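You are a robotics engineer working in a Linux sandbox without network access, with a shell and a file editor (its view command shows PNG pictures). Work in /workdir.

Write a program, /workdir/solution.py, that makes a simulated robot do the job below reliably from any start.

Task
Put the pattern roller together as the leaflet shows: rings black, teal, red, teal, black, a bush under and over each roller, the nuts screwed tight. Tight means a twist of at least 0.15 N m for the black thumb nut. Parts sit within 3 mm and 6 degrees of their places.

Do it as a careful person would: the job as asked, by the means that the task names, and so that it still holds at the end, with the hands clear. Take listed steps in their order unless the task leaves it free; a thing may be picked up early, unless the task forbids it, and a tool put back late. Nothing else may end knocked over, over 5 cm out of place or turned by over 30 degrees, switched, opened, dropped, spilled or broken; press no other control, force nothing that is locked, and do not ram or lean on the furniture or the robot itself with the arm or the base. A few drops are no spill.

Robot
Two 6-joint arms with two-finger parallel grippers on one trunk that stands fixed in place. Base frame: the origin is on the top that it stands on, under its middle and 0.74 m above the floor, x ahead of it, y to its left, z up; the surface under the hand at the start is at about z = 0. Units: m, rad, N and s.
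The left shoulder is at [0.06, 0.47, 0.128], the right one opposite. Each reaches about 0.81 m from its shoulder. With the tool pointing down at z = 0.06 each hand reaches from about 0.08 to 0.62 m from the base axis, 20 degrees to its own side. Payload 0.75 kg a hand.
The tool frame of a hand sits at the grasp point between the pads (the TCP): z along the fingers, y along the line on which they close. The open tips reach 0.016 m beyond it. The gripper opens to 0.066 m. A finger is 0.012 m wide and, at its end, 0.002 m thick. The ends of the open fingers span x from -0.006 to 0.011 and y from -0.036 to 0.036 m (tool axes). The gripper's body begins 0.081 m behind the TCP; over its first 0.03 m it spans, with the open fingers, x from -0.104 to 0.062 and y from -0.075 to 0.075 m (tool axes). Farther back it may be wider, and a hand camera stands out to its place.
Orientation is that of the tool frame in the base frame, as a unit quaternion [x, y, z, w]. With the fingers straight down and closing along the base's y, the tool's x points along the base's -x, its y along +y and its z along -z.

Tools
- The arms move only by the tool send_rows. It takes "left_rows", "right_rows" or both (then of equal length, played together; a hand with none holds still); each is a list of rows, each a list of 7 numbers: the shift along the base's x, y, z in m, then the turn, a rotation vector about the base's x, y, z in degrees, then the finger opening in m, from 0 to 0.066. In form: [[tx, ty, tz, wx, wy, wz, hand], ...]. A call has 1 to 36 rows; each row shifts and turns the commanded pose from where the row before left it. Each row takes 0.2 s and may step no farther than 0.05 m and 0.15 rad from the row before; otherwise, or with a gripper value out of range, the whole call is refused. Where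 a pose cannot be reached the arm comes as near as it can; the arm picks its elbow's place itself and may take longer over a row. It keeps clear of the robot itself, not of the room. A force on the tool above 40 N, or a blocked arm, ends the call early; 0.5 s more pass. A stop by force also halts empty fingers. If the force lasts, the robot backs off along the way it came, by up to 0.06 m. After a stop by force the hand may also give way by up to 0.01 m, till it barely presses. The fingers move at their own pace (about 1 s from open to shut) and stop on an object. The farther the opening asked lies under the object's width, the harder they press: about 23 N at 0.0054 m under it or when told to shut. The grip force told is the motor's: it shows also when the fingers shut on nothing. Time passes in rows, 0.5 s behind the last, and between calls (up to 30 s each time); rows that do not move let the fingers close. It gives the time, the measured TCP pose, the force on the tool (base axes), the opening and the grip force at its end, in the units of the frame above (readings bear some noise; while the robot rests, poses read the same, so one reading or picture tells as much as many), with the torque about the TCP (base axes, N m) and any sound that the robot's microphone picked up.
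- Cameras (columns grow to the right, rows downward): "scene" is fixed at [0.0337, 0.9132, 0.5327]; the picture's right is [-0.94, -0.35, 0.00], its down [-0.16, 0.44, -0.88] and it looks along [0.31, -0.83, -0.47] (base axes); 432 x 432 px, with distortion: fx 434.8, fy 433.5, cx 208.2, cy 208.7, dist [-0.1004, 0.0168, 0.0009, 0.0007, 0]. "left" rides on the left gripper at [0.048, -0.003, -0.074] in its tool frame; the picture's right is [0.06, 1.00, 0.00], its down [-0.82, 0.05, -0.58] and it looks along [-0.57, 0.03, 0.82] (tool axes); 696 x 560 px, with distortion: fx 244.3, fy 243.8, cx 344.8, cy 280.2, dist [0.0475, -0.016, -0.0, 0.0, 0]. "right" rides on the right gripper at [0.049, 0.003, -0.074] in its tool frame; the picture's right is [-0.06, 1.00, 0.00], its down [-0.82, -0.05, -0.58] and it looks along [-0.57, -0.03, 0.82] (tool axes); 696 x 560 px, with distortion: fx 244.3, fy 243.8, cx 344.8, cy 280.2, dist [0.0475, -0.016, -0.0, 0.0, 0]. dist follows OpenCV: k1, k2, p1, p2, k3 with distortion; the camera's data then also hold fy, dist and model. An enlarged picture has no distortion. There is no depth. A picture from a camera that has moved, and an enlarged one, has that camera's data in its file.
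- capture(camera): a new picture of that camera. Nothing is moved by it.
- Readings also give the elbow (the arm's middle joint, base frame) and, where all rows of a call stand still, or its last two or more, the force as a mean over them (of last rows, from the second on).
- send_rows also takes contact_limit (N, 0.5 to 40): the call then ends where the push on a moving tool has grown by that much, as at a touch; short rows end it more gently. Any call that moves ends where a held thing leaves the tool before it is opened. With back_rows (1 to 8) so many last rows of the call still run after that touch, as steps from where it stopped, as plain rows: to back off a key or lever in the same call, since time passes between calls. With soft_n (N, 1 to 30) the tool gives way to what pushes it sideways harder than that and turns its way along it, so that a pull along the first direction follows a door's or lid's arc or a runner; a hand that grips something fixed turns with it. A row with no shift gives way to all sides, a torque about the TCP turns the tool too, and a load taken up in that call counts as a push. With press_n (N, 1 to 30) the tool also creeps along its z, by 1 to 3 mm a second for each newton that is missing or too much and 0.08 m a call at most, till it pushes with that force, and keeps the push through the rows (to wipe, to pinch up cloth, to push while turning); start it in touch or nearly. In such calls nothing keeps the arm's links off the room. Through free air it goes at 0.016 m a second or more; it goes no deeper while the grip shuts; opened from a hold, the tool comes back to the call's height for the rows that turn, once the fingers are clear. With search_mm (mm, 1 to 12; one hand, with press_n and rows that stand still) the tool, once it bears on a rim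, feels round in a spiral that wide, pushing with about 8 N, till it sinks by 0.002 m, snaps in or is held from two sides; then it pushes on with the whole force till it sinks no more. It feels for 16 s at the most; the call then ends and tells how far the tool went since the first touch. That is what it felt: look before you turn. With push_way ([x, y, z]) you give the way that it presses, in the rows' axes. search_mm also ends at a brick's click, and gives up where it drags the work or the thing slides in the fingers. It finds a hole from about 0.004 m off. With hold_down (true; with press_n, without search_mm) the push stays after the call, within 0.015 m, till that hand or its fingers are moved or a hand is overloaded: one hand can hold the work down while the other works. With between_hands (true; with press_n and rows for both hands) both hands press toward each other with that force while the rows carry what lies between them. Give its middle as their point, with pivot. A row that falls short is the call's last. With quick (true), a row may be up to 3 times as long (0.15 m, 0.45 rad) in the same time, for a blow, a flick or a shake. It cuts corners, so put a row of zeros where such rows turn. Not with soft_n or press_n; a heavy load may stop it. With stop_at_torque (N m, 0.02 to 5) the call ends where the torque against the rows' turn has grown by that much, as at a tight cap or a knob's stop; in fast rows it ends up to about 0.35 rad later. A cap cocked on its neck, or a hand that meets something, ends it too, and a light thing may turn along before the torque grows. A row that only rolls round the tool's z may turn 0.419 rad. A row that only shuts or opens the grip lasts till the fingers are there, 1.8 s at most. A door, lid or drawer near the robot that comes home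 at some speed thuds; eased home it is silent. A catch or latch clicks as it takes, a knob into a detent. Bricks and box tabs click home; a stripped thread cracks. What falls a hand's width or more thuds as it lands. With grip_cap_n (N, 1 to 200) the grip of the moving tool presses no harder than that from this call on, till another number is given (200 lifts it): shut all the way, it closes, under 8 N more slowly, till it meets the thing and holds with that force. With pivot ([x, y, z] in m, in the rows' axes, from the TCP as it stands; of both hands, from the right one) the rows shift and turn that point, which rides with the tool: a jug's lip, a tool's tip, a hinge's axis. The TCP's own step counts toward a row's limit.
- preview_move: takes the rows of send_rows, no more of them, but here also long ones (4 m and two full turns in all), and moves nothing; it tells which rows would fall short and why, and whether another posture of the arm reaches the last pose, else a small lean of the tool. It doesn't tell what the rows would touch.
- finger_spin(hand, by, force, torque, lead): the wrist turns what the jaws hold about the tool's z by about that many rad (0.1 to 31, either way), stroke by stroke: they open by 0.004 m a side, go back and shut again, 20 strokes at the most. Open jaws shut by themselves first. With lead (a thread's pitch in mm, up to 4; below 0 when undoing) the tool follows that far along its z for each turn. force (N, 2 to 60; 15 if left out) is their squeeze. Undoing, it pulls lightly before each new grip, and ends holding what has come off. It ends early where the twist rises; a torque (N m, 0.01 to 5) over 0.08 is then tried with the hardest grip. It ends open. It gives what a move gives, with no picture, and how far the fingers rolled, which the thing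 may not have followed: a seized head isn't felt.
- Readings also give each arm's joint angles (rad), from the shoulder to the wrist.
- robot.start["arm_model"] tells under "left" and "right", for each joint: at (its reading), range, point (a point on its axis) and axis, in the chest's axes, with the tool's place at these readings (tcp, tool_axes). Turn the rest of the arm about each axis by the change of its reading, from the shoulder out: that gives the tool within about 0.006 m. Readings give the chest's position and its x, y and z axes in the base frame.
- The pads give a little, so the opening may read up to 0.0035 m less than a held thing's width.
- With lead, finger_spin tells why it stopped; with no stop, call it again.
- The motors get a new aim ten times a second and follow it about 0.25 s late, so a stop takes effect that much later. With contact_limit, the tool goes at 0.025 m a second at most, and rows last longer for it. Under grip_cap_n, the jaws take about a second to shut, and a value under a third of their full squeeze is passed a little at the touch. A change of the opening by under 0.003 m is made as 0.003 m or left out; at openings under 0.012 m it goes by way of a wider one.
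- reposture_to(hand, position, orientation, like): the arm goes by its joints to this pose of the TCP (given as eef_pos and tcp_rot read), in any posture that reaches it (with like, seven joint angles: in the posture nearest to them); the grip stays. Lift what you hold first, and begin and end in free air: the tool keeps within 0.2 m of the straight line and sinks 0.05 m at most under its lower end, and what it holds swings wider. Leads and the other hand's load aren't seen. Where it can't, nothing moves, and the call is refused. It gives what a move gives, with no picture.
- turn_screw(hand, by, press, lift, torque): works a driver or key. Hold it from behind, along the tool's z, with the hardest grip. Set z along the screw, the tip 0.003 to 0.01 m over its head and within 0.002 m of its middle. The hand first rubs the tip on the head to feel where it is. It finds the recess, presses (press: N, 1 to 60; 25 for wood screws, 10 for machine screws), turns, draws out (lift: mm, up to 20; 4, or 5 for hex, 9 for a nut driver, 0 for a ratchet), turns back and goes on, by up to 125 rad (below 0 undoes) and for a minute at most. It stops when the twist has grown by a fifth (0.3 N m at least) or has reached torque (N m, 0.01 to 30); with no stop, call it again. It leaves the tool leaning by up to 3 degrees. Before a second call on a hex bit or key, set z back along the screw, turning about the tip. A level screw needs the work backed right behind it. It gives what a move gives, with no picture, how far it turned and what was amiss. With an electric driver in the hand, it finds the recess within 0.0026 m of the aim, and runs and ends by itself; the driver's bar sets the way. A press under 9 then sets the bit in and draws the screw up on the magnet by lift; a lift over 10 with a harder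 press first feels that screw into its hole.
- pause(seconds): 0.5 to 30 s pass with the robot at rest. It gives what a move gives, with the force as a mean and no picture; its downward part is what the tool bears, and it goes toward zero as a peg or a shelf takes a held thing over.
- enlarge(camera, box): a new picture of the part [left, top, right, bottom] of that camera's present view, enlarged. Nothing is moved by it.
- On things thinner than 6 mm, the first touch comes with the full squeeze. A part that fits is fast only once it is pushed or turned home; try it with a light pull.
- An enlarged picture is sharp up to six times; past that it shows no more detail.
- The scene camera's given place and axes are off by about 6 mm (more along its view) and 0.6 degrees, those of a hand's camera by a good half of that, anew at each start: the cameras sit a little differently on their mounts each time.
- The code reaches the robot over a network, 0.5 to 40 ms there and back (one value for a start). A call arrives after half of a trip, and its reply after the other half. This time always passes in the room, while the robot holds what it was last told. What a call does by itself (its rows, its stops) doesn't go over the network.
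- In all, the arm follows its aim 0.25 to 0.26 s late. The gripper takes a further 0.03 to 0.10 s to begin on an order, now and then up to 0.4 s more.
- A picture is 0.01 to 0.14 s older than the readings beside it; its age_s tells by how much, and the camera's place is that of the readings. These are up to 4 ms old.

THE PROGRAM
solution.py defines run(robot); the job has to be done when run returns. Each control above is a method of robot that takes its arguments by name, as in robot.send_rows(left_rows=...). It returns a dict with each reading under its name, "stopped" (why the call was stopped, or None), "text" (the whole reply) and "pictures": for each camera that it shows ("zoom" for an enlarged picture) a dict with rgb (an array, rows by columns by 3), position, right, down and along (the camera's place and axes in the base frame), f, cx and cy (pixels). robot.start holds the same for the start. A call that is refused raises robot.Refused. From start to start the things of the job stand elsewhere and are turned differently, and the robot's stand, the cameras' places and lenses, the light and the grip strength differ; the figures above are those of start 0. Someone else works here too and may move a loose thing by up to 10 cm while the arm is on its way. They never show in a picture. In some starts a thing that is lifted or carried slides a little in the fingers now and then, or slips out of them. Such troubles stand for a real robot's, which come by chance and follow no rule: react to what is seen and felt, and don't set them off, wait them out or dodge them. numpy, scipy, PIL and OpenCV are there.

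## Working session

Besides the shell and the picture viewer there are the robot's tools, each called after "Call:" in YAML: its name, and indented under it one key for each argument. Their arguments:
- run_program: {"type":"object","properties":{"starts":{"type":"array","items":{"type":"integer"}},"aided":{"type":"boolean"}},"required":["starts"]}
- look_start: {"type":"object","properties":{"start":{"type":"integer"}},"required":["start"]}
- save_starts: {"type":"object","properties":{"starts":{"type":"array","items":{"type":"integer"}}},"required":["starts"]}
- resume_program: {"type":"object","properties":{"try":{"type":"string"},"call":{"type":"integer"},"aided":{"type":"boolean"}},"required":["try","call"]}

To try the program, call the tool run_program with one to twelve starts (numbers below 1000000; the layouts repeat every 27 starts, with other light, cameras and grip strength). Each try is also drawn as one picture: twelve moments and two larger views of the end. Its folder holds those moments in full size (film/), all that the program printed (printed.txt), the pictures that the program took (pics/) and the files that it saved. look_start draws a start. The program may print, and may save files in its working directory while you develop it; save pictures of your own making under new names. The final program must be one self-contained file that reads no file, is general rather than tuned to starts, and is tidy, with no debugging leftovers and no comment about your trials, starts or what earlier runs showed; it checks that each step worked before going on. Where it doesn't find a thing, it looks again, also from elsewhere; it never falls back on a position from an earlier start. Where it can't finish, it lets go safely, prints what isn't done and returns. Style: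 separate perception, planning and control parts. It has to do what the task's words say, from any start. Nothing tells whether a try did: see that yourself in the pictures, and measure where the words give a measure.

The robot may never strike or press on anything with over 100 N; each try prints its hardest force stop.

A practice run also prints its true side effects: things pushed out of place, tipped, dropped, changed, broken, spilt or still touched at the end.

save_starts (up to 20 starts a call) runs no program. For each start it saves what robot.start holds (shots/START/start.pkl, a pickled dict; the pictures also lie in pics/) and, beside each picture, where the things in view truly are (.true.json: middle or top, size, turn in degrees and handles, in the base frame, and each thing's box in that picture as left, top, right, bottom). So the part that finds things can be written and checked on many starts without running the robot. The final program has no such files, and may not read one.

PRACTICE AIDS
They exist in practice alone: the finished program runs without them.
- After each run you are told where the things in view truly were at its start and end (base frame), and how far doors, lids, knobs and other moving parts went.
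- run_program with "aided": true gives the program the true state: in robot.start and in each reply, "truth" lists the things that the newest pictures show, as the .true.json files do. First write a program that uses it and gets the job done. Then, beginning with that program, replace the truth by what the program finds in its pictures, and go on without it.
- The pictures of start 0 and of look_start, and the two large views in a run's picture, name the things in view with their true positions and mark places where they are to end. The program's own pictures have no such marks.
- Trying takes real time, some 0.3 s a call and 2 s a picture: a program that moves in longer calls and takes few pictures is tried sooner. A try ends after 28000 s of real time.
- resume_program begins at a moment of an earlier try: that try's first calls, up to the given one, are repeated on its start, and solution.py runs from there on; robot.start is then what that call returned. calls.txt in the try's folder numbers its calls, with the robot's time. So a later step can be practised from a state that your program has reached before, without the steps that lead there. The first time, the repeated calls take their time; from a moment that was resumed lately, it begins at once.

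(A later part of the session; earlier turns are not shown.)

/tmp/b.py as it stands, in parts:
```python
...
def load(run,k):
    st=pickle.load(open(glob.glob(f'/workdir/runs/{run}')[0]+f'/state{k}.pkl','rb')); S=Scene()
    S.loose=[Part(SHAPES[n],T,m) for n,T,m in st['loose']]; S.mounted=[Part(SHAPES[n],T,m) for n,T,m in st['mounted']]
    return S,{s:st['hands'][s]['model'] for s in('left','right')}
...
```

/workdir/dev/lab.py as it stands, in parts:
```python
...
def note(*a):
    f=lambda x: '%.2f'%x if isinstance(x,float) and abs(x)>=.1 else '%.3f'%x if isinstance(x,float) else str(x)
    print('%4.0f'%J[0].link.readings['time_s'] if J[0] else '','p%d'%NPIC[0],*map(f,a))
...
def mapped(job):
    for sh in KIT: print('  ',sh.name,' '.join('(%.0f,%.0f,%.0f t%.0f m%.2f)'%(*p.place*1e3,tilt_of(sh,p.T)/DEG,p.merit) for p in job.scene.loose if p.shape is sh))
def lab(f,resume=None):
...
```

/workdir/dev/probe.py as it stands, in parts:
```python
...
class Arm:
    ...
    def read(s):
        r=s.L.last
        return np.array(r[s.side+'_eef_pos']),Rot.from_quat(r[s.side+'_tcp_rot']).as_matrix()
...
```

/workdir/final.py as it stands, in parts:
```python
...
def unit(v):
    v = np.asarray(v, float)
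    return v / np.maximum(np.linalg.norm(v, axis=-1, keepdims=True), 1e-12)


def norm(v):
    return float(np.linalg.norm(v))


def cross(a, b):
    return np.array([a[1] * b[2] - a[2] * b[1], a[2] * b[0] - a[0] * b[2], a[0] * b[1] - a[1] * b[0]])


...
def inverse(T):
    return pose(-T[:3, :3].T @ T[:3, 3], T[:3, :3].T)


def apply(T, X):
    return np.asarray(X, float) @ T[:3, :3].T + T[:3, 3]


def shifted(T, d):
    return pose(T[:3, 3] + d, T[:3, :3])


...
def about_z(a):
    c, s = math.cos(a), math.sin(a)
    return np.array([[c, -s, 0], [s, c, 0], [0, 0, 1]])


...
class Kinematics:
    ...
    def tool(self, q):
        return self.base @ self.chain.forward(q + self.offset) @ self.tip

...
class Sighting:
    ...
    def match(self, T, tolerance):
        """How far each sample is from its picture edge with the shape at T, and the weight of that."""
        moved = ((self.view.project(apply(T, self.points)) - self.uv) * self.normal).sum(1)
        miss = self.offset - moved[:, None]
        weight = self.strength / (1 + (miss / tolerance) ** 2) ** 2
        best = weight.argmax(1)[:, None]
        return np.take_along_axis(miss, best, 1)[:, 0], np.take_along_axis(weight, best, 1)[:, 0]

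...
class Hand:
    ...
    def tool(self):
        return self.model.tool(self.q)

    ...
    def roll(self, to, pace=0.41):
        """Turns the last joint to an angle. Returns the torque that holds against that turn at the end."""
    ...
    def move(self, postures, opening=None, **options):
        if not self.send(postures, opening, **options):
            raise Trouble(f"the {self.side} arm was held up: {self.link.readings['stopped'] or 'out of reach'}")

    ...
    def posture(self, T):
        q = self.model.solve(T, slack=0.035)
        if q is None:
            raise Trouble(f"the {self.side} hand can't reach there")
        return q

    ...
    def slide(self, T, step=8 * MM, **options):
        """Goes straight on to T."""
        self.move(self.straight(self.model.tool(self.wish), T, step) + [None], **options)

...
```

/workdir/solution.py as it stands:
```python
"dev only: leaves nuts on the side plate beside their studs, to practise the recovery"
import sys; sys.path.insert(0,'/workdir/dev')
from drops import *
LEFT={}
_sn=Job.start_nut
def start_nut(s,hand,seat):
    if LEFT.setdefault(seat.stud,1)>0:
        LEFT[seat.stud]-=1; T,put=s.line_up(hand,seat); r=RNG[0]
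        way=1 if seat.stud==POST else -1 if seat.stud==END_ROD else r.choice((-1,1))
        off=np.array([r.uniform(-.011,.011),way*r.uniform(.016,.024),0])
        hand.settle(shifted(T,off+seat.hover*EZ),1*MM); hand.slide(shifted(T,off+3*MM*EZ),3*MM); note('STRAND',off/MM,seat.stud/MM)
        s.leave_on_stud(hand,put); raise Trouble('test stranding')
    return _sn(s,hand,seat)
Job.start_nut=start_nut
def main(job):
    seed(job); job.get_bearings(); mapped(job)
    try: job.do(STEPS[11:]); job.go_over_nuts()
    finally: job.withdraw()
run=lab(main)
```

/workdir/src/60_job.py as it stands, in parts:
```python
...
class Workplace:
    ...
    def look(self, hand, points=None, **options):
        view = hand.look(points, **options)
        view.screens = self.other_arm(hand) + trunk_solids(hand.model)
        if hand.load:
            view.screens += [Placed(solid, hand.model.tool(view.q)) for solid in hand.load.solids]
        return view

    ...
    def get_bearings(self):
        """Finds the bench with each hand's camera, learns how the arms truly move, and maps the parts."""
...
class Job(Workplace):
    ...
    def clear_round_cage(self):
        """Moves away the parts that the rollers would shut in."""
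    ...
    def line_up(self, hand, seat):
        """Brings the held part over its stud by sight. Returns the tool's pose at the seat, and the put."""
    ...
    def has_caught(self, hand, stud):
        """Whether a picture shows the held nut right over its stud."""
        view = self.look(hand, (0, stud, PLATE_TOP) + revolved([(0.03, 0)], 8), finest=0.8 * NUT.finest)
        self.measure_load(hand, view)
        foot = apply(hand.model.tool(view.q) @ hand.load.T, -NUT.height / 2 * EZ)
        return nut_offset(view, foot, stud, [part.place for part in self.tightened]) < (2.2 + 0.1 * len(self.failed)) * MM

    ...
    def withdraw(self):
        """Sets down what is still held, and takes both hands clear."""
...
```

```bash
cd /workdir; cat > dev/catch_stub.py <<'EOF'
"dev only, aided: tries the start of each nut several times in two ways and logs where it truly is"
import sys; sys.path.insert(0,'/workdir/dev')
from lab import *
CAGE=[None]
def true_nut(s,stud,fresh=True,hand=None):
    if fresh: hand.look()
    tr=s.link.readings.get('truth') or []
    for t in tr:
        if t['name']=='roller cage': CAGE[0]=np.array(t['centre'])
    at=np.array([CAGE[0][0],CAGE[0][1]+stud,0]) if CAGE[0] is not None else np.array([.33,.04+stud,0])
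    nuts=[t for t in tr if 'nut' in t['name']]
    if not nuts: return None
    t=min(nuts,key=lambda t:norm(np.array(t['centre'])-at-(0,0,.18)))
    return [round(float(x),1) for x in (np.array(t['centre'])-at)/MM]+[t['tilt']]
def wobble(hand,T,radius):
    a=hand.wish[5]; n=36; qs=[]
    for k in range(1,n+1):
        u=k/n; r=radius*min(1,3*u,5*(1-u)); q=hand.posture(shifted(T,r*about_z(5*math.pi*u)[:,0])); q[5]=a+(WRIST_END-a)*u; qs.append(q)
    hand.move(qs+[None])
_sn=Job.start_nut; DONE=set()
def start_nut(s,hand,seat):
    if seat.stud not in DONE:
        DONE.add(seat.stud)
        for k in range(6):
            T,put=s.line_up(hand,seat); part,foot=hand.load,apply(T@hand.load.T,-NUT.height/2*EZ)
            hover=true_nut(s,seat.stud,True,hand)
            hand.slide(shifted(T,2*MM*EZ),3*MM); on=true_nut(s,seat.stud,True,hand); onk=(apply(hand.tool@part.T,-NUT.height/2*EZ)-foot)/MM
            try:
                if k%2: wobble(hand,shifted(T,2*MM*EZ),2*MM)
                else: hand.roll(WRIST_END,0.25)
                st=(apply(hand.tool,FINGERTIPS)-foot)/MM
                ok=s.has_caught(hand,seat.stud); after=true_nut(s,seat.stud,False)
                note('TRIAL',json.dumps(dict(k=k,side=hand.side,stud=round(seat.stud/MM),hover=hover,on=on,after=after,ok=bool(ok),onk=onk.round(1).tolist(),st=st.round(1).tolist())))
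            finally:
                with contextlib.suppress(Trouble): hand.roll(-WRIST_END-0.1,0.25)
                hand.slide(shifted(hand.model.tool(hand.wish),20*MM*EZ),4*MM)
    return _sn(s,hand,seat)
Job.start_nut=start_nut
def main(job):
    job.get_bearings(); mapped(job)
    try: job.clear_round_cage(); job.do(STEPS)
    finally: job.withdraw()
run=lab(main)
EOF
cp dev/catch_stub.py solution.py
```

```text
(no output)
```

Call:
run_program:
  starts: [6,50,66,70,74,83]
  aided: true

```text
start 6: the program ran to its end; ended at 1220 s after 736 calls; force stops 3, the hardest at 40 N; side effects: roller nut0 is still touched; picture: runs/043_start6/film.png
truly, at the start (base frame, m): white bush middle [0.388, 0.054, 0.019], turned -74.0 degrees; white bush middle [0.334, 0.419, 0.019], turned -131.0 degrees; white bush middle [0.39, 0.421, 0.019], turned 165.0 degrees; white bush middle [0.502, 0.374, 0.019], turned -133.0 degrees; foam feed roller middle [0.487, -0.161, 0.062], turned 106.0 degrees; black stripe ring middle [0.265, 0.435, 0.021], turned 170.0 degrees; teal dot ring middle [0.255, 0.301, 0.023], turned -131.0 degrees; red leaf ring middle [0.365, 0.34, 0.032], turned -90.0 degrees; teal dot ring middle [0.171, 0.116, 0.018], turned -66.0 degrees; black stripe ring middle [0.479, 0.236, 0.021], turned -106.0 degrees; roller handle middle [0.265, -0.277, 0.07], turned -90.0 degrees; blue side plate middle [0.455, 0.04, 0.029], turned -90.0 degrees; black thumb nut middle [0.42, -0.313, 0.024], turned 69.0 degrees; black thumb nut middle [0.169, -0.206, 0.01], turned -29.0 degrees; roller cage middle [0.33, 0.04, 0.094], turned -90.0 degrees; roller board middle [0.35, 0.02, 0.027], turned -90.0 degrees
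truly, at the end (base frame, m): foam feed roller middle [0.33, 0.04, 0.098], turned 167.0 degrees; black stripe ring middle [0.33, 0.093, 0.139], turned 76.0 degrees; teal dot ring middle [0.33, 0.093, 0.124], turned -141.0 degrees; red leaf ring middle [0.33, 0.093, 0.098], turned -135.0 degrees; teal dot ring middle [0.33, 0.093, 0.071], turned 42.0 degrees; black stripe ring middle [0.331, 0.092, 0.056], turned -134.0 degrees; roller handle middle [0.33, -0.074, 0.098], turned -90.0 degrees; blue side plate middle [0.33, 0.04, 0.159], turned -90.0 degrees; black thumb nut middle [0.251, 0.445, 0.285], turned 22.0 degrees; black thumb nut middle [0.472, 0.316, 0.024], turned 105.0 degrees; black thumb nut middle [0.33, 0.04, 0.177], turned 170.0 degrees; cork block middle [0.35, -0.49, 0.014], turned 0.0 degrees; putty tub middle [0.345, -0.575, 0.019], turned -90.0 degrees; chalk box middle [0.35, -0.658, 0.011], turned 0.0 degrees; green t-shirt middle [0.106, -0.715, 0.042], its own corners (two of the hem, then the upper outer ends) [[-0.017, -0.717, 0.004], [0.121, -0.695, 0.001], [0.014, -0.841, 0.002], [0.033, -0.653, 0.001]], the middle of its top edge [0.235, -0.745, 0.004], 13% lying open; red scrap tray middle [0.155, 0.735, 0.018], turned -90.0 degrees

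start 50: the program ran to its end; ended at 2469 s after 1419 calls; force stops 0; side effects: none; picture: runs/043_start50/film.png
truly, at the start (base frame, m): white bush middle [0.399, 0.051, 0.019], turned 84.0 degrees; white bush middle [0.329, 0.378, 0.019], turned 88.0 degrees; white bush middle [0.396, 0.401, 0.019], turned 48.0 degrees; foam feed roller middle [0.336, -0.165, 0.062], turned 179.0 degrees; black stripe ring middle [0.396, 0.3, 0.021], turned 86.0 degrees; teal dot ring middle [0.265, 0.21, 0.023], turned -90.0 degrees; red leaf ring middle [0.187, 0.233, 0.032], turned 41.0 degrees; teal dot ring middle [0.252, 0.074, 0.023], turned -90.0 degrees; black stripe ring middle [0.381, 0.196, 0.021], turned 49.0 degrees; roller handle middle [0.265, -0.277, 0.07], turned -90.0 degrees; blue side plate middle [0.455, 0.04, 0.029], turned -90.0 degrees; black thumb nut middle [0.431, -0.378, 0.024], turned 151.0 degrees; black thumb nut middle [0.337, -0.449, 0.012], turned 80.0 degrees; black thumb nut middle [0.368, -0.241, 0.024], turned 89.0 degrees; roller cage middle [0.33, 0.04, 0.094], turned -90.0 degrees; roller board middle [0.35, 0.02, 0.027], turned -90.0 degrees
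truly, at the end (base frame, m): foam feed roller middle [0.33, 0.04, 0.098], turned 169.0 degrees; black stripe ring middle [0.329, 0.093, 0.139], turned 59.0 degrees; teal dot ring middle [0.329, 0.093, 0.124], turned -95.0 degrees; red leaf ring middle [0.329, 0.093, 0.098], turned 66.0 degrees; teal dot ring middle [0.33, 0.094, 0.071], turned -95.0 degrees; black stripe ring middle [0.33, 0.094, 0.056], turned 14.0 degrees; roller handle middle [0.33, -0.073, 0.098], turned -90.0 degrees; blue side plate middle [0.33, 0.041, 0.159], turned -90.0 degrees; black thumb nut middle [0.33, 0.041, 0.171], turned -54.0 degrees; black thumb nut middle [0.33, 0.094, 0.171], turned 179.0 degrees; black thumb nut middle [0.33, -0.012, 0.178], turned 31.0 degrees; cork block middle [0.35, -0.49, 0.014], turned 0.0 degrees; putty tub middle [0.345, -0.575, 0.019], turned -90.0 degrees; chalk box middle [0.35, -0.658, 0.011], turned 0.0 degrees; green t-shirt middle [0.106, -0.715, 0.042], its own corners (two of the hem, then the upper outer ends) [[-0.017, -0.717, 0.004], [0.121, -0.695, 0.001], [0.014, -0.841, 0.002], [0.033, -0.653, 0.001]], the middle of its top edge [0.235, -0.745, 0.004], 13% lying open; red scrap tray middle [0.155, 0.735, 0.018], turned -90.0 degrees

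start 66: the program ran to its end; ended at 1835 s after 1128 calls; force stops 0; side effects: none; picture: runs/043_start66/film.png
truly, at the start (base frame, m): white bush middle [0.335, -0.086, 0.019], turned 25.0 degrees; white bush middle [0.503, 0.429, 0.019], turned -114.0 degrees; white bush middle [0.495, 0.331, 0.019], turned 25.0 degrees; white bush middle [0.42, 0.318, 0.019], turned -62.0 degrees; foam feed roller middle [0.339, -0.187, 0.062], turned 57.0 degrees; black stripe ring middle [0.245, 0.419, 0.021], turned -136.0 degrees; teal dot ring middle [0.288, 0.328, 0.023], turned 107.0 degrees; red leaf ring middle [0.293, 0.179, 0.032], turned 96.0 degrees; teal dot ring middle [0.18, 0.162, 0.021], turned 153.0 degrees; black stripe ring middle [0.396, 0.219, 0.021], turned -137.0 degrees; roller handle middle [0.265, -0.277, 0.07], turned -90.0 degrees; blue side plate middle [0.455, 0.04, 0.029], turned -90.0 degrees; black thumb nut middle [0.436, -0.273, 0.024], turned 8.0 degrees; black thumb nut middle [0.28, -0.063, 0.024], turned 116.0 degrees; black thumb nut middle [0.203, -0.167, 0.024], turned -32.0 degrees; roller cage middle [0.33, 0.04, 0.094], turned -90.0 degrees
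truly, at the end (base frame, m): foam feed roller middle [0.329, 0.04, 0.098], turned 172.0 degrees; black stripe ring middle [0.331, 0.092, 0.139], turned 147.0 degrees; teal dot ring middle [0.331, 0.092, 0.124], turned 85.0 degrees; red leaf ring middle [0.331, 0.092, 0.098], turned 89.0 degrees; teal dot ring middle [0.331, 0.093, 0.071], turned -101.0 degrees; black stripe ring middle [0.331, 0.092, 0.057], turned 155.0 degrees; roller handle middle [0.329, -0.074, 0.098], turned -90.0 degrees; blue side plate middle [0.331, 0.04, 0.159], turned -90.0 degrees; black thumb nut middle [0.33, -0.013, 0.172], turned 51.0 degrees; black thumb nut middle [0.33, 0.04, 0.172], turned 106.0 degrees; black thumb nut middle [0.33, 0.093, 0.171], turned -11.0 degrees; cork block middle [0.35, -0.49, 0.014], turned 0.0 degrees; putty tub middle [0.345, -0.575, 0.019], turned -90.0 degrees; chalk box middle [0.35, -0.658, 0.011], turned 0.0 degrees; green t-shirt middle [0.106, -0.715, 0.042], its own corners (two of the hem, then the upper outer ends) [[-0.017, -0.717, 0.004], [0.121, -0.695, 0.001], [0.014, -0.841, 0.002], [0.033, -0.653, 0.001]], the middle of its top edge [0.235, -0.745, 0.004], 13% lying open; red scrap tray middle [0.155, 0.735, 0.018], turned -90.0 degrees

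start 70: the program ran to its end; ended at 2182 s after 1362 calls; force stops 0; side effects: none; picture: runs/043_start70/film.png
truly, at the start (base frame, m): white bush middle [0.421, 0.169, 0.019], turned -40.0 degrees; white bush middle [0.526, 0.45, 0.005], turned -137.0 degrees; white bush middle [0.202, 0.412, 0.019], turned 36.0 degrees; white bush middle [0.424, 0.391, 0.019], turned 139.0 degrees; foam feed roller middle [0.433, -0.11, 0.062], turned 77.0 degrees; black stripe ring middle [0.494, 0.361, 0.021], turned 170.0 degrees; teal dot ring middle [0.169, 0.039, 0.017], turned -179.0 degrees; red leaf ring middle [0.228, 0.293, 0.032], turned 77.0 degrees; teal dot ring middle [0.221, 0.118, 0.023], turned -123.0 degrees; black stripe ring middle [0.463, 0.237, 0.021], turned -91.0 degrees; roller handle middle [0.214, -0.066, 0.043], turned 38.0 degrees; blue side plate middle [0.455, 0.04, 0.029], turned -90.0 degrees; black thumb nut middle [0.507, -0.258, 0.024], turned -82.0 degrees; black thumb nut middle [0.305, -0.333, 0.024], turned -143.0 degrees; black thumb nut middle [0.356, -0.42, 0.01], turned 29.0 degrees; roller cage middle [0.33, 0.04, 0.094], turned -90.0 degrees
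truly, at the end (base frame, m): foam feed roller middle [0.33, 0.039, 0.098], turned 33.0 degrees; black stripe ring middle [0.33, 0.092, 0.139], turned 132.0 degrees; teal dot ring middle [0.33, 0.092, 0.124], turned -82.0 degrees; red leaf ring middle [0.33, 0.092, 0.098], turned 48.0 degrees; teal dot ring middle [0.331, 0.093, 0.071], turned -158.0 degrees; black stripe ring middle [0.33, 0.093, 0.056], turned -141.0 degrees; roller handle middle [0.329, -0.074, 0.098], turned -90.0 degrees; blue side plate middle [0.331, 0.039, 0.159], turned -90.0 degrees; black thumb nut middle [0.33, 0.04, 0.172], turned -87.0 degrees; black thumb nut middle [0.33, -0.013, 0.172], turned -26.0 degrees; black thumb nut middle [0.33, 0.093, 0.172], turned 62.0 degrees; cork block middle [0.35, -0.49, 0.014], turned 0.0 degrees; putty tub middle [0.345, -0.575, 0.019], turned -90.0 degrees; chalk box middle [0.35, -0.658, 0.011], turned 0.0 degrees; green t-shirt middle [0.106, -0.715, 0.042], its own corners (two of the hem, then the upper outer ends) [[-0.017, -0.717, 0.004], [0.121, -0.695, 0.001], [0.014, -0.841, 0.002], [0.033, -0.653, 0.001]], the middle of its top edge [0.235, -0.744, 0.004], 13% lying open; red scrap tray middle [0.155, 0.735, 0.018], turned -90.0 degrees

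start 74: the program ran to its end; ended at 1821 s after 1117 calls; force stops 0; side effects: none; picture: runs/043_start74/film.png
truly, at the start (base frame, m): white bush middle [0.397, -0.027, 0.019], turned -61.0 degrees; white bush middle [0.483, 0.411, 0.019], turned -21.0 degrees; white bush middle [0.314, 0.447, 0.012], turned 171.0 degrees; white bush middle [0.542, 0.276, 0.005], turned 42.0 degrees; foam feed roller middle [0.382, -0.118, 0.062], turned -44.0 degrees; black stripe ring middle [0.29, 0.384, 0.021], turned 83.0 degrees; teal dot ring middle [0.179, 0.28, 0.021], turned -48.0 degrees; red leaf ring middle [0.365, 0.34, 0.032], turned -90.0 degrees; teal dot ring middle [0.245, 0.089, 0.023], turned 79.0 degrees; black stripe ring middle [0.353, 0.225, 0.021], turned 118.0 degrees; roller handle middle [0.265, -0.277, 0.07], turned -90.0 degrees; blue side plate middle [0.455, 0.04, 0.029], turned -90.0 degrees; black thumb nut middle [0.474, -0.351, 0.024], turned 111.0 degrees; black thumb nut middle [0.211, -0.225, 0.024], turned 57.0 degrees; black thumb nut middle [0.273, -0.031, 0.024], turned -1.0 degrees; roller cage middle [0.33, 0.04, 0.094], turned -90.0 degrees
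truly, at the end (base frame, m): foam feed roller middle [0.33, 0.039, 0.098], turned -110.0 degrees; black stripe ring middle [0.33, 0.093, 0.139], turned 16.0 degrees; teal dot ring middle [0.33, 0.093, 0.124], turned 69.0 degrees; red leaf ring middle [0.33, 0.093, 0.098], turned -146.0 degrees; teal dot ring middle [0.33, 0.093, 0.071], turned 54.0 degrees; black stripe ring middle [0.33, 0.093, 0.056], turned 39.0 degrees; roller handle middle [0.33, -0.074, 0.098], turned -90.0 degrees; blue side plate middle [0.329, 0.04, 0.159], turned -90.0 degrees; black thumb nut middle [0.33, 0.093, 0.172], turned 165.0 degrees; black thumb nut middle [0.33, -0.013, 0.172], turned -113.0 degrees; black thumb nut middle [0.33, 0.04, 0.172], turned 170.0 degrees; cork block middle [0.35, -0.49, 0.014], turned 0.0 degrees; putty tub middle [0.345, -0.575, 0.019], turned -90.0 degrees; chalk box middle [0.35, -0.658, 0.011], turned 0.0 degrees; green t-shirt middle [0.106, -0.715, 0.042], its own corners (two of the hem, then the upper outer ends) [[-0.017, -0.717, 0.004], [0.121, -0.695, 0.001], [0.014, -0.841, 0.002], [0.033, -0.653, 0.001]], the middle of its top edge [0.235, -0.744, 0.004], 13% lying open; red scrap tray middle [0.155, 0.735, 0.018], turned -90.0 degrees

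start 83: the program ran to its end; ended at 1841 s after 1132 calls; force stops 0; side effects: none; picture: runs/043_start83/film.png
truly, at the start (base frame, m): white bush middle [0.448, -0.064, 0.019], turned -67.0 degrees; white bush middle [0.436, 0.283, 0.019], turned 14.0 degrees; white bush middle [0.488, 0.43, 0.019], turned -170.0 degrees; white bush middle [0.438, 0.326, 0.019], turned -4.0 degrees; foam feed roller middle [0.469, -0.128, 0.062], turned -15.0 degrees; black stripe ring middle [0.283, 0.448, 0.018], turned -113.0 degrees; teal dot ring middle [0.227, 0.186, 0.023], turned 163.0 degrees; red leaf ring middle [0.341, 0.338, 0.032], turned -113.0 degrees; teal dot ring middle [0.176, 0.328, 0.019], turned -152.0 degrees; black stripe ring middle [0.38, 0.177, 0.021], turned 161.0 degrees; roller handle middle [0.265, -0.277, 0.07], turned -90.0 degrees; blue side plate middle [0.455, 0.04, 0.029], turned -90.0 degrees; black thumb nut middle [0.452, -0.396, 0.024], turned 47.0 degrees; black thumb nut middle [0.318, -0.176, 0.024], turned 2.0 degrees; black thumb nut middle [0.209, -0.29, 0.024], turned -119.0 degrees; roller cage middle [0.33, 0.04, 0.094], turned -90.0 degrees
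truly, at the end (base frame, m): foam feed roller middle [0.33, 0.039, 0.098], turned 17.0 degrees; black stripe ring middle [0.33, 0.092, 0.14], turned 100.0 degrees; teal dot ring middle [0.33, 0.092, 0.072], turned 126.0 degrees; red leaf ring middle [0.33, 0.092, 0.098], turned -161.0 degrees; teal dot ring middle [0.33, 0.092, 0.125], turned -34.0 degrees; black stripe ring middle [0.33, 0.092, 0.057], turned 122.0 degrees; roller handle middle [0.33, -0.074, 0.098], turned -90.0 degrees; blue side plate middle [0.329, 0.039, 0.159], turned -91.0 degrees; black thumb nut middle [0.33, 0.093, 0.172], turned -176.0 degrees; black thumb nut middle [0.33, 0.04, 0.172], turned 166.0 degrees; black thumb nut middle [0.33, -0.013, 0.172], turned -170.0 degrees; cork block middle [0.35, -0.49, 0.014], turned 0.0 degrees; putty tub middle [0.345, -0.575, 0.019], turned -90.0 degrees; chalk box middle [0.35, -0.658, 0.011], turned 0.0 degrees; green t-shirt middle [0.106, -0.715, 0.042], its own corners (two of the hem, then the upper outer ends) [[-0.017, -0.717, 0.004], [0.121, -0.695, 0.001], [0.014, -0.841, 0.002], [0.033, -0.653, 0.001]], the middle of its top edge [0.235, -0.744, 0.004], 13% lying open; red scrap tray middle [0.155, 0.735, 0.018], turned -90.0 degrees
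```

```bash
cd /workdir; cat > dev/catchstat.py <<'EOF'
import re,glob,sys,json,numpy as np
for f in sorted(glob.glob(f'/workdir/runs/{sys.argv[1]}_start*/out.txt')):
    L=open(f).read().split('\n'); print(f.split('/')[-2]); last=None; line=''
    for i,l in enumerate(L):
        if 'TRIAL' in l:
            d=json.loads(l.split('TRIAL ')[1]); o=[m for m in L[i-2:i] if ' offset ' in m]; o=o[-1].split('offset ')[1].split()[:2] if o else ['-','-']
            g=lambda v: '%d,%d,%d/%d'%(round(v[0]),round(v[1]),round(v[2])-170,round(v[3])) if v else '-'
            print(' ',d['side'][0],d['stud'],'AB'[d['k']%2],g(d['hover']),g(d['on']),g(d['after']),'Y' if d['ok'] else 'n',*o)
        elif re.match('^thumb nut.*: ',l): print('   ',l[11:90])
EOF
python dev/catchstat.py 043 | cut -c1-70 | paste - - | expand -t 52 | cut -c1-125
```

```text
043_start50                                           l 0 A 1,1,15/3 0,0,7/0 0,1,7/1 Y 0.71 1.15
  l 0 B 0,3,13/1 0,3,8/1 -1,0,7/1 Y 0.73 2.11         l 0 A 0,3,11/1 0,3,8/1 2,5,8/2 n 0.73 4.88
  l 0 B 0,2,13/1 0,0,7/0 0,0,6/0 n 0.73 3.07            middle rod: the thumb nut is held so that it can't go on
    middle rod: the thumb nut is held so that it can't go on                                              l 53 A 0,3,12/0 0,3
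    end rod: the thumb nut can't be made out in the fingers                                                 end rod: the thum
    end rod: the thumb nut has missed its stud          end rod: the thumb nut has missed its stud
  r -53 A -1,1,12/2 0,0,8/1 0,-1,7/0 Y 0.65 1.40      r -53 B 0,0,8/0 0,0,8/0 0,0,7/0 Y 0.66 1.32
  r -53 A 0,1,13/1 -1,0,8/0 -1,0,7/0 Y 0.73 1.72      r -53 B 1,1,11/6 2,1,8/6 0,0,7/0 Y 0.66 0.73
  r -53 A 0,1,12/7 0,1,9/8 1,0,7/1 Y 0.63 1.16          square post: the right arm was held up: stopped in row 4 (right ha
    square post: no thumb nut was found                 square post: the thumb nut isn't where it was
    square post: no thumb nut was found                 square post: no thumb nut was found
    square post: the thumb nut isn't where it was       square post: the thumb nut isn't where it was
    square post: no thumb nut was found                 square post: no thumb nut was found
    square post: no thumb nut was found                 square post: the thumb nut isn't where it was
    square post: no thumb nut was found             043_start6
  l 0 A -1,2,12/4 -1,0,8/1 -1,1,8/2 Y 0.70 1.70         middle rod: the left arm was held up: stopped in row 16 (left hand
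    middle rod: the left hand is held back              middle rod: the left hand is held back
    middle rod: the left arm was held up: stopped in row 3 (left hand)                                      middle rod: the l
    middle rod: the left arm was held up: stopped in row 5 (left hand)                                      middle rod: the t
    middle rod: the thumb nut can't be made out in the fingers                                              middle rod: the t
    middle rod: the thumb nut can't be made out in the fingers                                              middle rod: the t
    middle rod: the thumb nut can't be made out in the fingers                                          043_start66
    middle rod: the fingers missed the thumb nut        middle rod: the thumb nut isn't where it was
  l 0 A -1,1,11/1 0,0,7/0 -1,0,7/1 Y 0.75 0.89        l 0 B 0,1,13/1 0,0,7/0 -1,0,7/0 Y 0.75 0.88
  l 0 A 0,1,11/1 -1,0,7/0 -1,0,7/1 Y 0.74 1.45        l 0 B -1,2,13/1 -1,0,8/1 0,0,7/1 Y 0.73 1.45
  l 0 A 0,2,12/1 -1,0,8/6 -2,0,7/1 Y 0.71 1.69        l 0 B 0,2,12/1 0,0,7/1 -1,0,7/1 Y 0.72 0.98
  l 53 A 0,1,12/1 0,0,7/0 0,0,6/1 Y 0.60 0.79         l 53 B -1,2,13/0 0,0,7/0 0,0,6/0 Y 0.60 0.80
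  l 53 A 0,2,12/1 -1,1,7/1 0,0,6/0 Y 0.60 0.69        l 53 B -2,2,12/1 0,0,7/0 0,0,6/0 Y 0.61 0.66
  l 53 A 0,2,13/1 0,0,7/0 1,0,6/0 Y 0.60 0.51         l 53 B -1,1,13/0 0,0,7/1 0,0,6/0 Y 0.60 0.38
  r -53 A -2,1,13/1 -2,2,8/1 -1,0,7/0 n 0.67 2.32     r -53 B -2,0,13/3 0,0,8/0 -1,-1,7/0 Y 0.67 2.02
  r -53 A -2,-1,13/1 -1,0,8/0 0,0,7/0 Y 0.68 1.95     r -53 B -2,-1,12/0 0,-1,8/0 0,0,7/0 Y 0.67 2.14
  r -53 A -2,-1,12/1 0,0,8/0 0,0,7/0 Y 0.67 1.70      r -53 B -2,0,13/1 0,-1,8/0 0,0,7/0 Y 0.66 1.73
043_start70                                           l 0 A -1,0,13/1 0,0,7/0 0,0,6/0 Y 0.63 1.55
  l 0 B -2,2,13/1 -1,1,8/0 -2,0,7/1 Y 0.72 1.71       l 0 A -1,1,13/1 -2,2,8/0 2,4,8/1 n 0.70 3.98
  l 0 B -2,1,12/0 -1,0,8/1 -1,0,7/1 Y 0.68 1.85       l 0 A -2,3,12/0 -2,2,8/1 2,5,8/1 n 0.31 3.95
  l 0 B -2,2,13/1 -2,3,8/0 0,3,8/1 n 0.65 2.64          middle rod: the fingers missed the thumb nut
    middle rod: the thumb nut isn't on its stud       l 53 A 0,-1,12/1 0,0,7/0 0,0,6/0 Y 0.57 2.17
  l 53 B -1,1,13/1 0,0,7/0 -1,0,6/0 Y 0.57 1.62       l 53 A -2,2,11/0 0,0,7/0 0,1,6/1 Y 0.56 1.82
  l 53 B -1,2,13/1 0,0,7/0 0,0,6/0 Y 0.57 1.41        l 53 A -2,2,12/1 0,0,7/0 0,0,6/0 Y 0.54 0.77
  l 53 B -3,2,11/1 -2,1,8/1 -1,1,6/1 Y 0.61 0.43        end rod: the thumb nut is held so that it can't go on
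    end rod: the thumb nut is held so that it can't go on                                                 r -53 A -1,-1,10/0 
  r -53 B -2,1,13/2 -1,0,8/0 -1,0,7/1 Y 0.64 1.31     r -53 A -1,0,12/1 -1,0,8/0 -1,0,7/1 Y 0.64 1.33
  r -53 B -1,-1,11/1 0,0,8/0 0,0,7/0 Y 0.64 1.23      r -53 A -2,0,13/1 0,0,8/0 -1,0,7/0 Y 0.63 1.54
  r -53 B -2,0,14/0 -1,0,8/0 -1,0,7/0 Y 0.63 1.27       square post: the thumb nut has missed its stud
    square post: the fingers missed the thumb nut       square post: the thumb nut isn't on its stud
043_start74                                           l 0 A 1,0,12/4 0,0,7/0 -1,0,7/0 Y 0.77 1.33
  l 0 B 1,1,10/1 0,0,7/0 0,0,6/0 Y 0.69 1.58          l 0 A 1,0,12/4 0,0,7/0 -1,0,7/0 Y 0.75 1.12
  l 0 B 1,1,11/1 1,2,8/1 -1,0,7/1 Y 0.76 1.19         l 0 A 1,1,10/1 1,1,8/0 -1,0,7/1 Y 0.68 1.19
  l 0 B 1,1,12/1 0,2,8/1 -1,0,7/1 Y 0.69 0.80         l 53 A 1,1,12/1 0,0,7/0 0,0,6/0 Y 0.66 1.96
  l 53 B 0,2,13/1 -1,0,7/0 -1,0,6/0 Y 0.65 2.14         end rod: the thumb nut is held so that it can't go on
    end rod: the thumb nut is held so that it can't go on                                                   square post: the 
  r -53 A 0,0,15/3 0,0,8/0 0,0,7/1 n 0.61 2.38        r -53 B 1,0,12/4 1,0,8/0 0,0,7/0 n 0.63 2.51
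  r -53 A -1,-1,14/1 0,0,8/0 -1,-1,7/0 Y 0.62 2.13    r -53 B -1,-2,14/1 -1,0,8/0 0,0,7/0 n 0.62 2.36
  r -53 A 0,0,14/0 0,0,8/0 -1,0,7/0 n 0.62 2.45       r -53 B 0,0,12/1 0,0,8/0 -1,0,7/0 n 0.63 2.53
043_start83                                           l 0 A 1,1,10/1 0,0,7/0 -1,0,6/0 n 0.65 3.75
  l 0 B 0,1,12/0 -1,0,7/0 -1,0,6/0 Y 0.66 1.10        l 0 A 1,2,13/0 0,3,8/1 1,4,8/2 n 0.63 4.72
  l 0 B 1,2,13/1 0,0,7/0 0,0,6/0 n 0.75 2.28          l 0 A 2,-1,12/6 0,0,7/0 0,0,6/0 n 0.75 2.23
  l 0 B 1,0,10/1 0,0,7/0 0,0,6/0 Y 0.74 2.01          l 53 A 1,1,10/0 0,0,7/0 0,0,6/0 Y 0.59 1.21
  l 53 B 1,2,12/0 0,0,7/0 0,0,6/0 Y 0.59 1.45         l 53 A 2,2,13/1 2,2,8/1 0,0,6/0 n 0.48 2.83
  l 53 B 1,0,13/0 0,0,7/0 0,0,6/0 Y 0.60 0.92           end rod: the thumb nut is held so that it can't go on
    end rod: the thumb nut is held so that it can't go on                                                 r -53 A 0,1,14/2 0,
  r -53 B 0,0,12/0 0,0,8/0 0,0,7/0 n 0.68 2.43        r -53 A 0,0,13/1 0,0,8/0 0,0,7/0 Y 0.64 1.33
  r -53 B 0,0,12/1 0,0,8/0 0,0,7/0 Y 0.62 1.45        r -53 A 0,-1,14/1 0,0,8/0 0,0,7/0 Y 0.62 1.26
  r -53 B 0,0,12/1 0,0,8/0 0,0,7/0 Y 0.66 2.04      
```

```bash
cd /workdir; cat > dev/catchfit.py <<'EOF'
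import sys; sys.path.insert(0,'/workdir/dev')
from lab import *
import re
num=lambda s: [float(x) for x in re.findall(r'-?\d+\.?\d*(?:e-?\d+)?',s)]
def trials(pat):
  R=[]
  for f in sorted(glob.glob(f'/workdir/runs/{pat}_start*/out.txt')):
    L=open(f).read().split('\n'); V,F=pickle.load(open(f[:-7]+'views.pkl','rb'))
    for i,l in enumerate(L):
        if 'TRIAL' in l:
            d=json.loads(l.split('TRIAL ')[1]); n=int(l.split()[1][1:]); B=L[i-9:i]
            c=num([m for m in B if ' cage ' in m][-1].split(' cage ')[1]); d['cage']=np.array(c[2:5]); d['run']=f[:-8]; d['n']=n
            o=[m for m in B if ' offset ' in m][-1]; v=num(o.split('offset ')[1]); d['off']=v[1]; d['fits']=np.array(v[2:]).reshape(2,4)
            d['tool']=V[n-2]['T']@inverse(V[n-2]['mount']); d['held']=V[n-2]['load'][1]; d['V']=V
            d['eye']=V[n]['T'][:3,3]; d['miss']=d['after'][2]>177.5 and np.hypot(*d['after'][:2])>2.4; R.append(d)
  return R
if __name__=='__main__':
  R=trials(sys.argv[1]); np.set_printoptions(precision=2)
  for side in('left','right'):
    for stud in(0,53,-53):
      for first in(True,False):
        S=[d for d in R if d['side']==side and d['stud']==stud and (d['k']==0)==first and d['hover'][2]>179.5]
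        if not S: continue
        h=np.array([d['hover'][:2] for d in S]); c=np.array([d['cage'][:2] for d in S])
        kin=np.array([(apply(d['tool']@d['held'],(0,0,0))[:2]/MM-(0,d['stud'])) for d in S])
        print(side,stud,'first' if first else 'later',len(S),'true',h.mean(0),h.std(0),'cage',c.mean(0),c.std(0),'model',kin.mean(0),'true-model',(h-kin).mean(0),(h-kin).std(0),'toolx',np.mean([d['tool'][:2,0] for d in S],0))
  print()
  for d in sorted(R,key=lambda d:-d['off'])[:24]:
    s=unit(d['eye']-(0,d['stud']*MM,TIP)); b=max(d['fits'],key=lambda f:f[0]-.015*norm(f[1:]*(1,1,.4))); flat=b[1:]-s*b[3]/s[2]
    print(d['run'][-2:],d['n'],d['side'][0],d['off'],'MISS' if d['miss'] else '    ',d['after'][:2],b,'flat',flat[:2],'%.1f'%norm(flat))
  fl=[]
  for d in R:
    s=unit(d['eye']-(0,d['stud']*MM,TIP)); b=max(d['fits'],key=lambda f:f[0]-.015*norm(f[1:]*(1,1,.4))); flat=b[1:]-s*b[3]/s[2]; fl.append((d['miss'],norm(flat),d['side'],flat[:2]@unit(s[:2]),flat[:2]@unit(cross(EZ,s)[:2]),b[3]))
  for side in('left','right'):
    A=np.array([x[3:] for x in fl if not x[0] and x[2]==side]); print(side,'caught: along, across, z',A.mean(0),A.std(0))
  print(np.percentile([x[1] for x in fl if not x[0]],(50,80,90,95,100)),[round(x[1],1) for x in fl if x[0]])
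EOF
python dev/catchfit.py 043; grep -n -B7 -A6 "stopped in row 16" runs/043_start6/out.txt | cut -c1-200; grep -B6 -A6 "stopped in row 4" runs/043_start50/out.txt | cut -c1-220
```

```text
left 0 first 6 true [0.   0.83] [1.   0.69] cage [-0.5   0.65] [0.13 0.46] model [-0.27  1.26] true-model [ 0.27 -0.43] [0.28 0.55] toolx [ 0.03 -0.99]
left 0 later 23 true [0.   1.43] [1.14 0.97] cage [-0.38  1.23] [0.22 0.49] model [-0.23  1.64] true-model [ 0.23 -0.21] [0.22 0.74] toolx [ 0.05 -0.99]
left 53 first 5 true [0.4  0.78] [0.49 1.3 ] cage [-0.08  0.52] [0.15 0.87] model [0.1  1.26] true-model [ 0.3  -0.48] [0.39 0.65] toolx [ 0.05 -0.99]
left 53 later 14 true [-0.64  1.51] [1.34 0.61] cage [-0.4   1.17] [0.37 0.45] model [-0.81  1.82] true-model [ 0.16 -0.31] [0.3 0.8] toolx [ 0.05 -0.99]
right -53 first 5 true [-0.8  0.6] [0.75 0.8 ] cage [-0.6  -0.16] [0.31 0.27] model [-0.03 -0.18] true-model [-0.77  0.78] [0.56 0.34] toolx [0.87 0.5 ]
right -53 later 23 true [-0.78  0.03] [1.02 0.76] cage [-0.47 -0.85] [0.4  0.29] model [-0.27 -0.8 ] true-model [-0.51  0.82] [0.55 0.49] toolx [0.85 0.42]

50 139 l 4.88 MISS [2.0, 5.0] [0.73 3.5  3.2  2.9 ] flat [2.18 3.85] 4.4
83 137 l 4.72 MISS [1.0, 4.0] [0.63 3.2  3.3  2.8 ] flat [2.05 3.82] 4.3
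70 131 l 3.98 MISS [2.0, 4.0] [0.7 2.5 2.9 2.7] flat [1.58 3.58] 3.9
70 141 l 3.95 MISS [2.0, 5.0] [ 0.31 -0.9  -2.4  -7.4 ] flat [ 1.52 -4.21] 4.5
83 127 l 3.75      [-1.0, 0.0] [0.65 3.5  0.1  3.6 ] flat [1.96 0.97] 2.2
50 144 l 3.07      [0.0, 0.0] [ 0.73  2.8  -0.3   3.1 ] flat [1.42 0.54] 1.5
83 185 l 2.83      [0.0, -0.3] [ 0.48  2.8  -0.3   0.1 ] flat [ 2.75 -0.28] 2.8
70 146 l 2.64 MISS [0.0, 3.0] [0.65 2.   1.4  2.7 ] flat [1.14 2.14] 2.4
74 243 r 2.53      [-1.0, 0.2] [0.63 1.4  1.9  2.  ] flat [1.04 0.93] 1.4
74 223 r 2.51      [0.0, 0.2] [0.63 1.4  1.9  1.8 ] flat [1.11 1.04] 1.5
74 238 r 2.45      [-1.0, 0.2] [0.61 1.1  0.8  1.9 ] flat [ 0.8  -0.11] 0.8
83 234 r 2.43      [0.0, 0.2] [0.68 1.3  2.   1.2 ] flat [1.16 1.46] 1.9
74 218 r 2.38      [0.0, 0.2] [0.61 1.2  1.9  1.7 ] flat [0.94 1.09] 1.4
74 233 r 2.36      [0.0, 0.2] [0.62 1.4  1.8  1.8 ] flat [1.1  0.94] 1.5
66 228 r 2.32      [-1.0, 0.2] [0.67 1.1  1.8  2.5 ] flat [0.75 0.67] 1.0
83 142 l 2.28      [0.0, 0.0] [ 0.75  2.   -0.2   2.5 ] flat [0.98 0.4 ] 1.1
83 147 l 2.23      [0.0, 0.0] [ 0.75  2.   -0.1   2.5 ] flat [1.01 0.45] 1.1
70 182 l 2.17      [0.0, -0.3] [ 0.57  1.9  -1.    0.6 ] flat [ 1.68 -0.82] 1.9
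66 243 r 2.14      [0.0, 0.2] [0.67 0.6  1.9  2.2 ] flat [0.21 0.88] 0.9
74 176 l 2.14      [-1.0, -0.3] [ 0.65  2.1  -0.2   1.3 ] flat [1.45 0.15] 1.5
74 228 r 2.13      [-1.0, -0.8] [0.62 1.1  1.7  1.5 ] flat [0.87 0.99] 1.3
50 134 l 2.11      [-1.0, 0.0] [ 0.73  1.8  -0.8   1.7 ] flat [ 1.07 -0.34] 1.1
83 254 r 2.04      [0.0, 0.2] [0.66 0.9  1.8  0.8 ] flat [0.82 1.44] 1.7
66 233 r 2.02      [-1.0, -0.8] [0.67 0.6  1.7  2.1 ] flat [0.22 0.7 ] 0.7
left caught: along, across, z [1.04 0.28 0.57] [0.46 0.49 1.06]
right caught: along, across, z [ 0.02 -0.11  1.53] [1.16 0.79 0.5 ]
[1.22 1.64 1.84 1.89 2.77] [4.4, 1.6, 3.9, 4.5, 2.4, 1.4, 4.3]
280- 763 p123 held 0.59 113 [-0.   0.   0.2] [0.5 1.2 0. ]
281- 763 p123 offset 0.70 1.70 [(0.7, array([ 1.5, -0.5,  1.5])), (0.54, array([1.5, 0.4, 2. ]))]
282- 763 p123 TRIAL {"k": 0, "side": "left", "stud": 0, "hover": [-1.0, 2.0, 182.0, 4], "on": [-1.0, 0.0, 178.0, 1], "after": [-1.0, 1.0, 178.0, 2], "ok": true, "onk": [-0.6, -1.2, 9.0], "st": [-0.5, 
283- 772 p125 held 0.57 99 [-0.2 -0.1  0.3] [-0.8 -1.6  0.1]
284- 772 p125 cage 0.80 37 [-0.3  1.7  0.6] [0.1 0.  0. ]
285- 773 p125 above [-3.  -0.6 18.9]
286- 778 p125 settled 2 0.50 0.12
287:thumb nut, middle rod: the left arm was held up: stopped in row 16 (left hand): the force on the tool passed its limit at 40 N (the readings are from after the stop); the commanded pose is now the
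288- 790 p129 stranded (np.float64(0.38), 112, array([ -0.6,   2.9, 171.6]))
289- 801 p131 examine thumb nut [(0.69, 0), (0.68, 0), (0.65, 70), (0.61, 71), (0.51, 132)] [  89.5 -353.5   27.4]
290- 806 p133 examine thumb nut [(0.75, 1), (0.75, 1), (0.75, 1), (0.57, 85), (0.57, 66)] [  90.2 -353.    25.5]
291- 806 p133 restage right (0, 0.0) True [-120.  -40.   30.] 0.060 [-0.2  0.  -1. ]
292- 810 p134 before 0.78 109 [ 0.4 -0.1  0.7] [0.1 0.2 1.5]
293- 813 p134 settled 1 0.61 0.91
1775 p264 held 0.53 108 [1.  0.4 1.4] [-0.8 -0.6 -0.1]
1775 p264 offset 0.63 1.16 [(0.62, array([0.1, 0.3, 2.8])), (0.63, array([0.1, 0.3, 2.8]))]
1775 p264 TRIAL {"k": 4, "side": "right", "stud": -53, "hover": [0.0, 1.2, 182.0, 7], "on": [0.0, 1.2, 179.0, 8], "after": [1.0, 0.2, 177.0, 1], "ok": true, "onk": [-0.3, 0.3, 9.3], "st": [1.5, -2.3, 20.0]}
1787 p266 held 0.62 93 [ 0.8 -0.8  1.9] [-2.1 -6.1  0.8]
1787 p266 cage 0.81 35 [ 0.2 -0.1  0.2] [-0.  -0.1 -0. ]
1789 p266 above [-1.6 -2.4 18.3]
thumb nut, square post: the right arm was held up: stopped in row 4 (right hand): the held thing left the tool; the commanded pose is now the measured one
1806 p268 stranded (np.float64(0.15), 120, array([ -0.1, -42.7, 171. ]))
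thumb nut, square post: no thumb nut was found
1885 p285 stranded (np.float64(0.44), 127, array([ -0.5, -52.4, 177.1]))
1887 p287 examine thumb nut [(0.0, 0), (0.0, 90), (0.0, 142), (0.0, 90)] [ -9.1 -61.6  24. ]
thumb nut, square post: the thumb nut isn't where it was
1889 p289 stranded (np.float64(0.09), 64, array([-13.3,  67.3, 171.2]))
```

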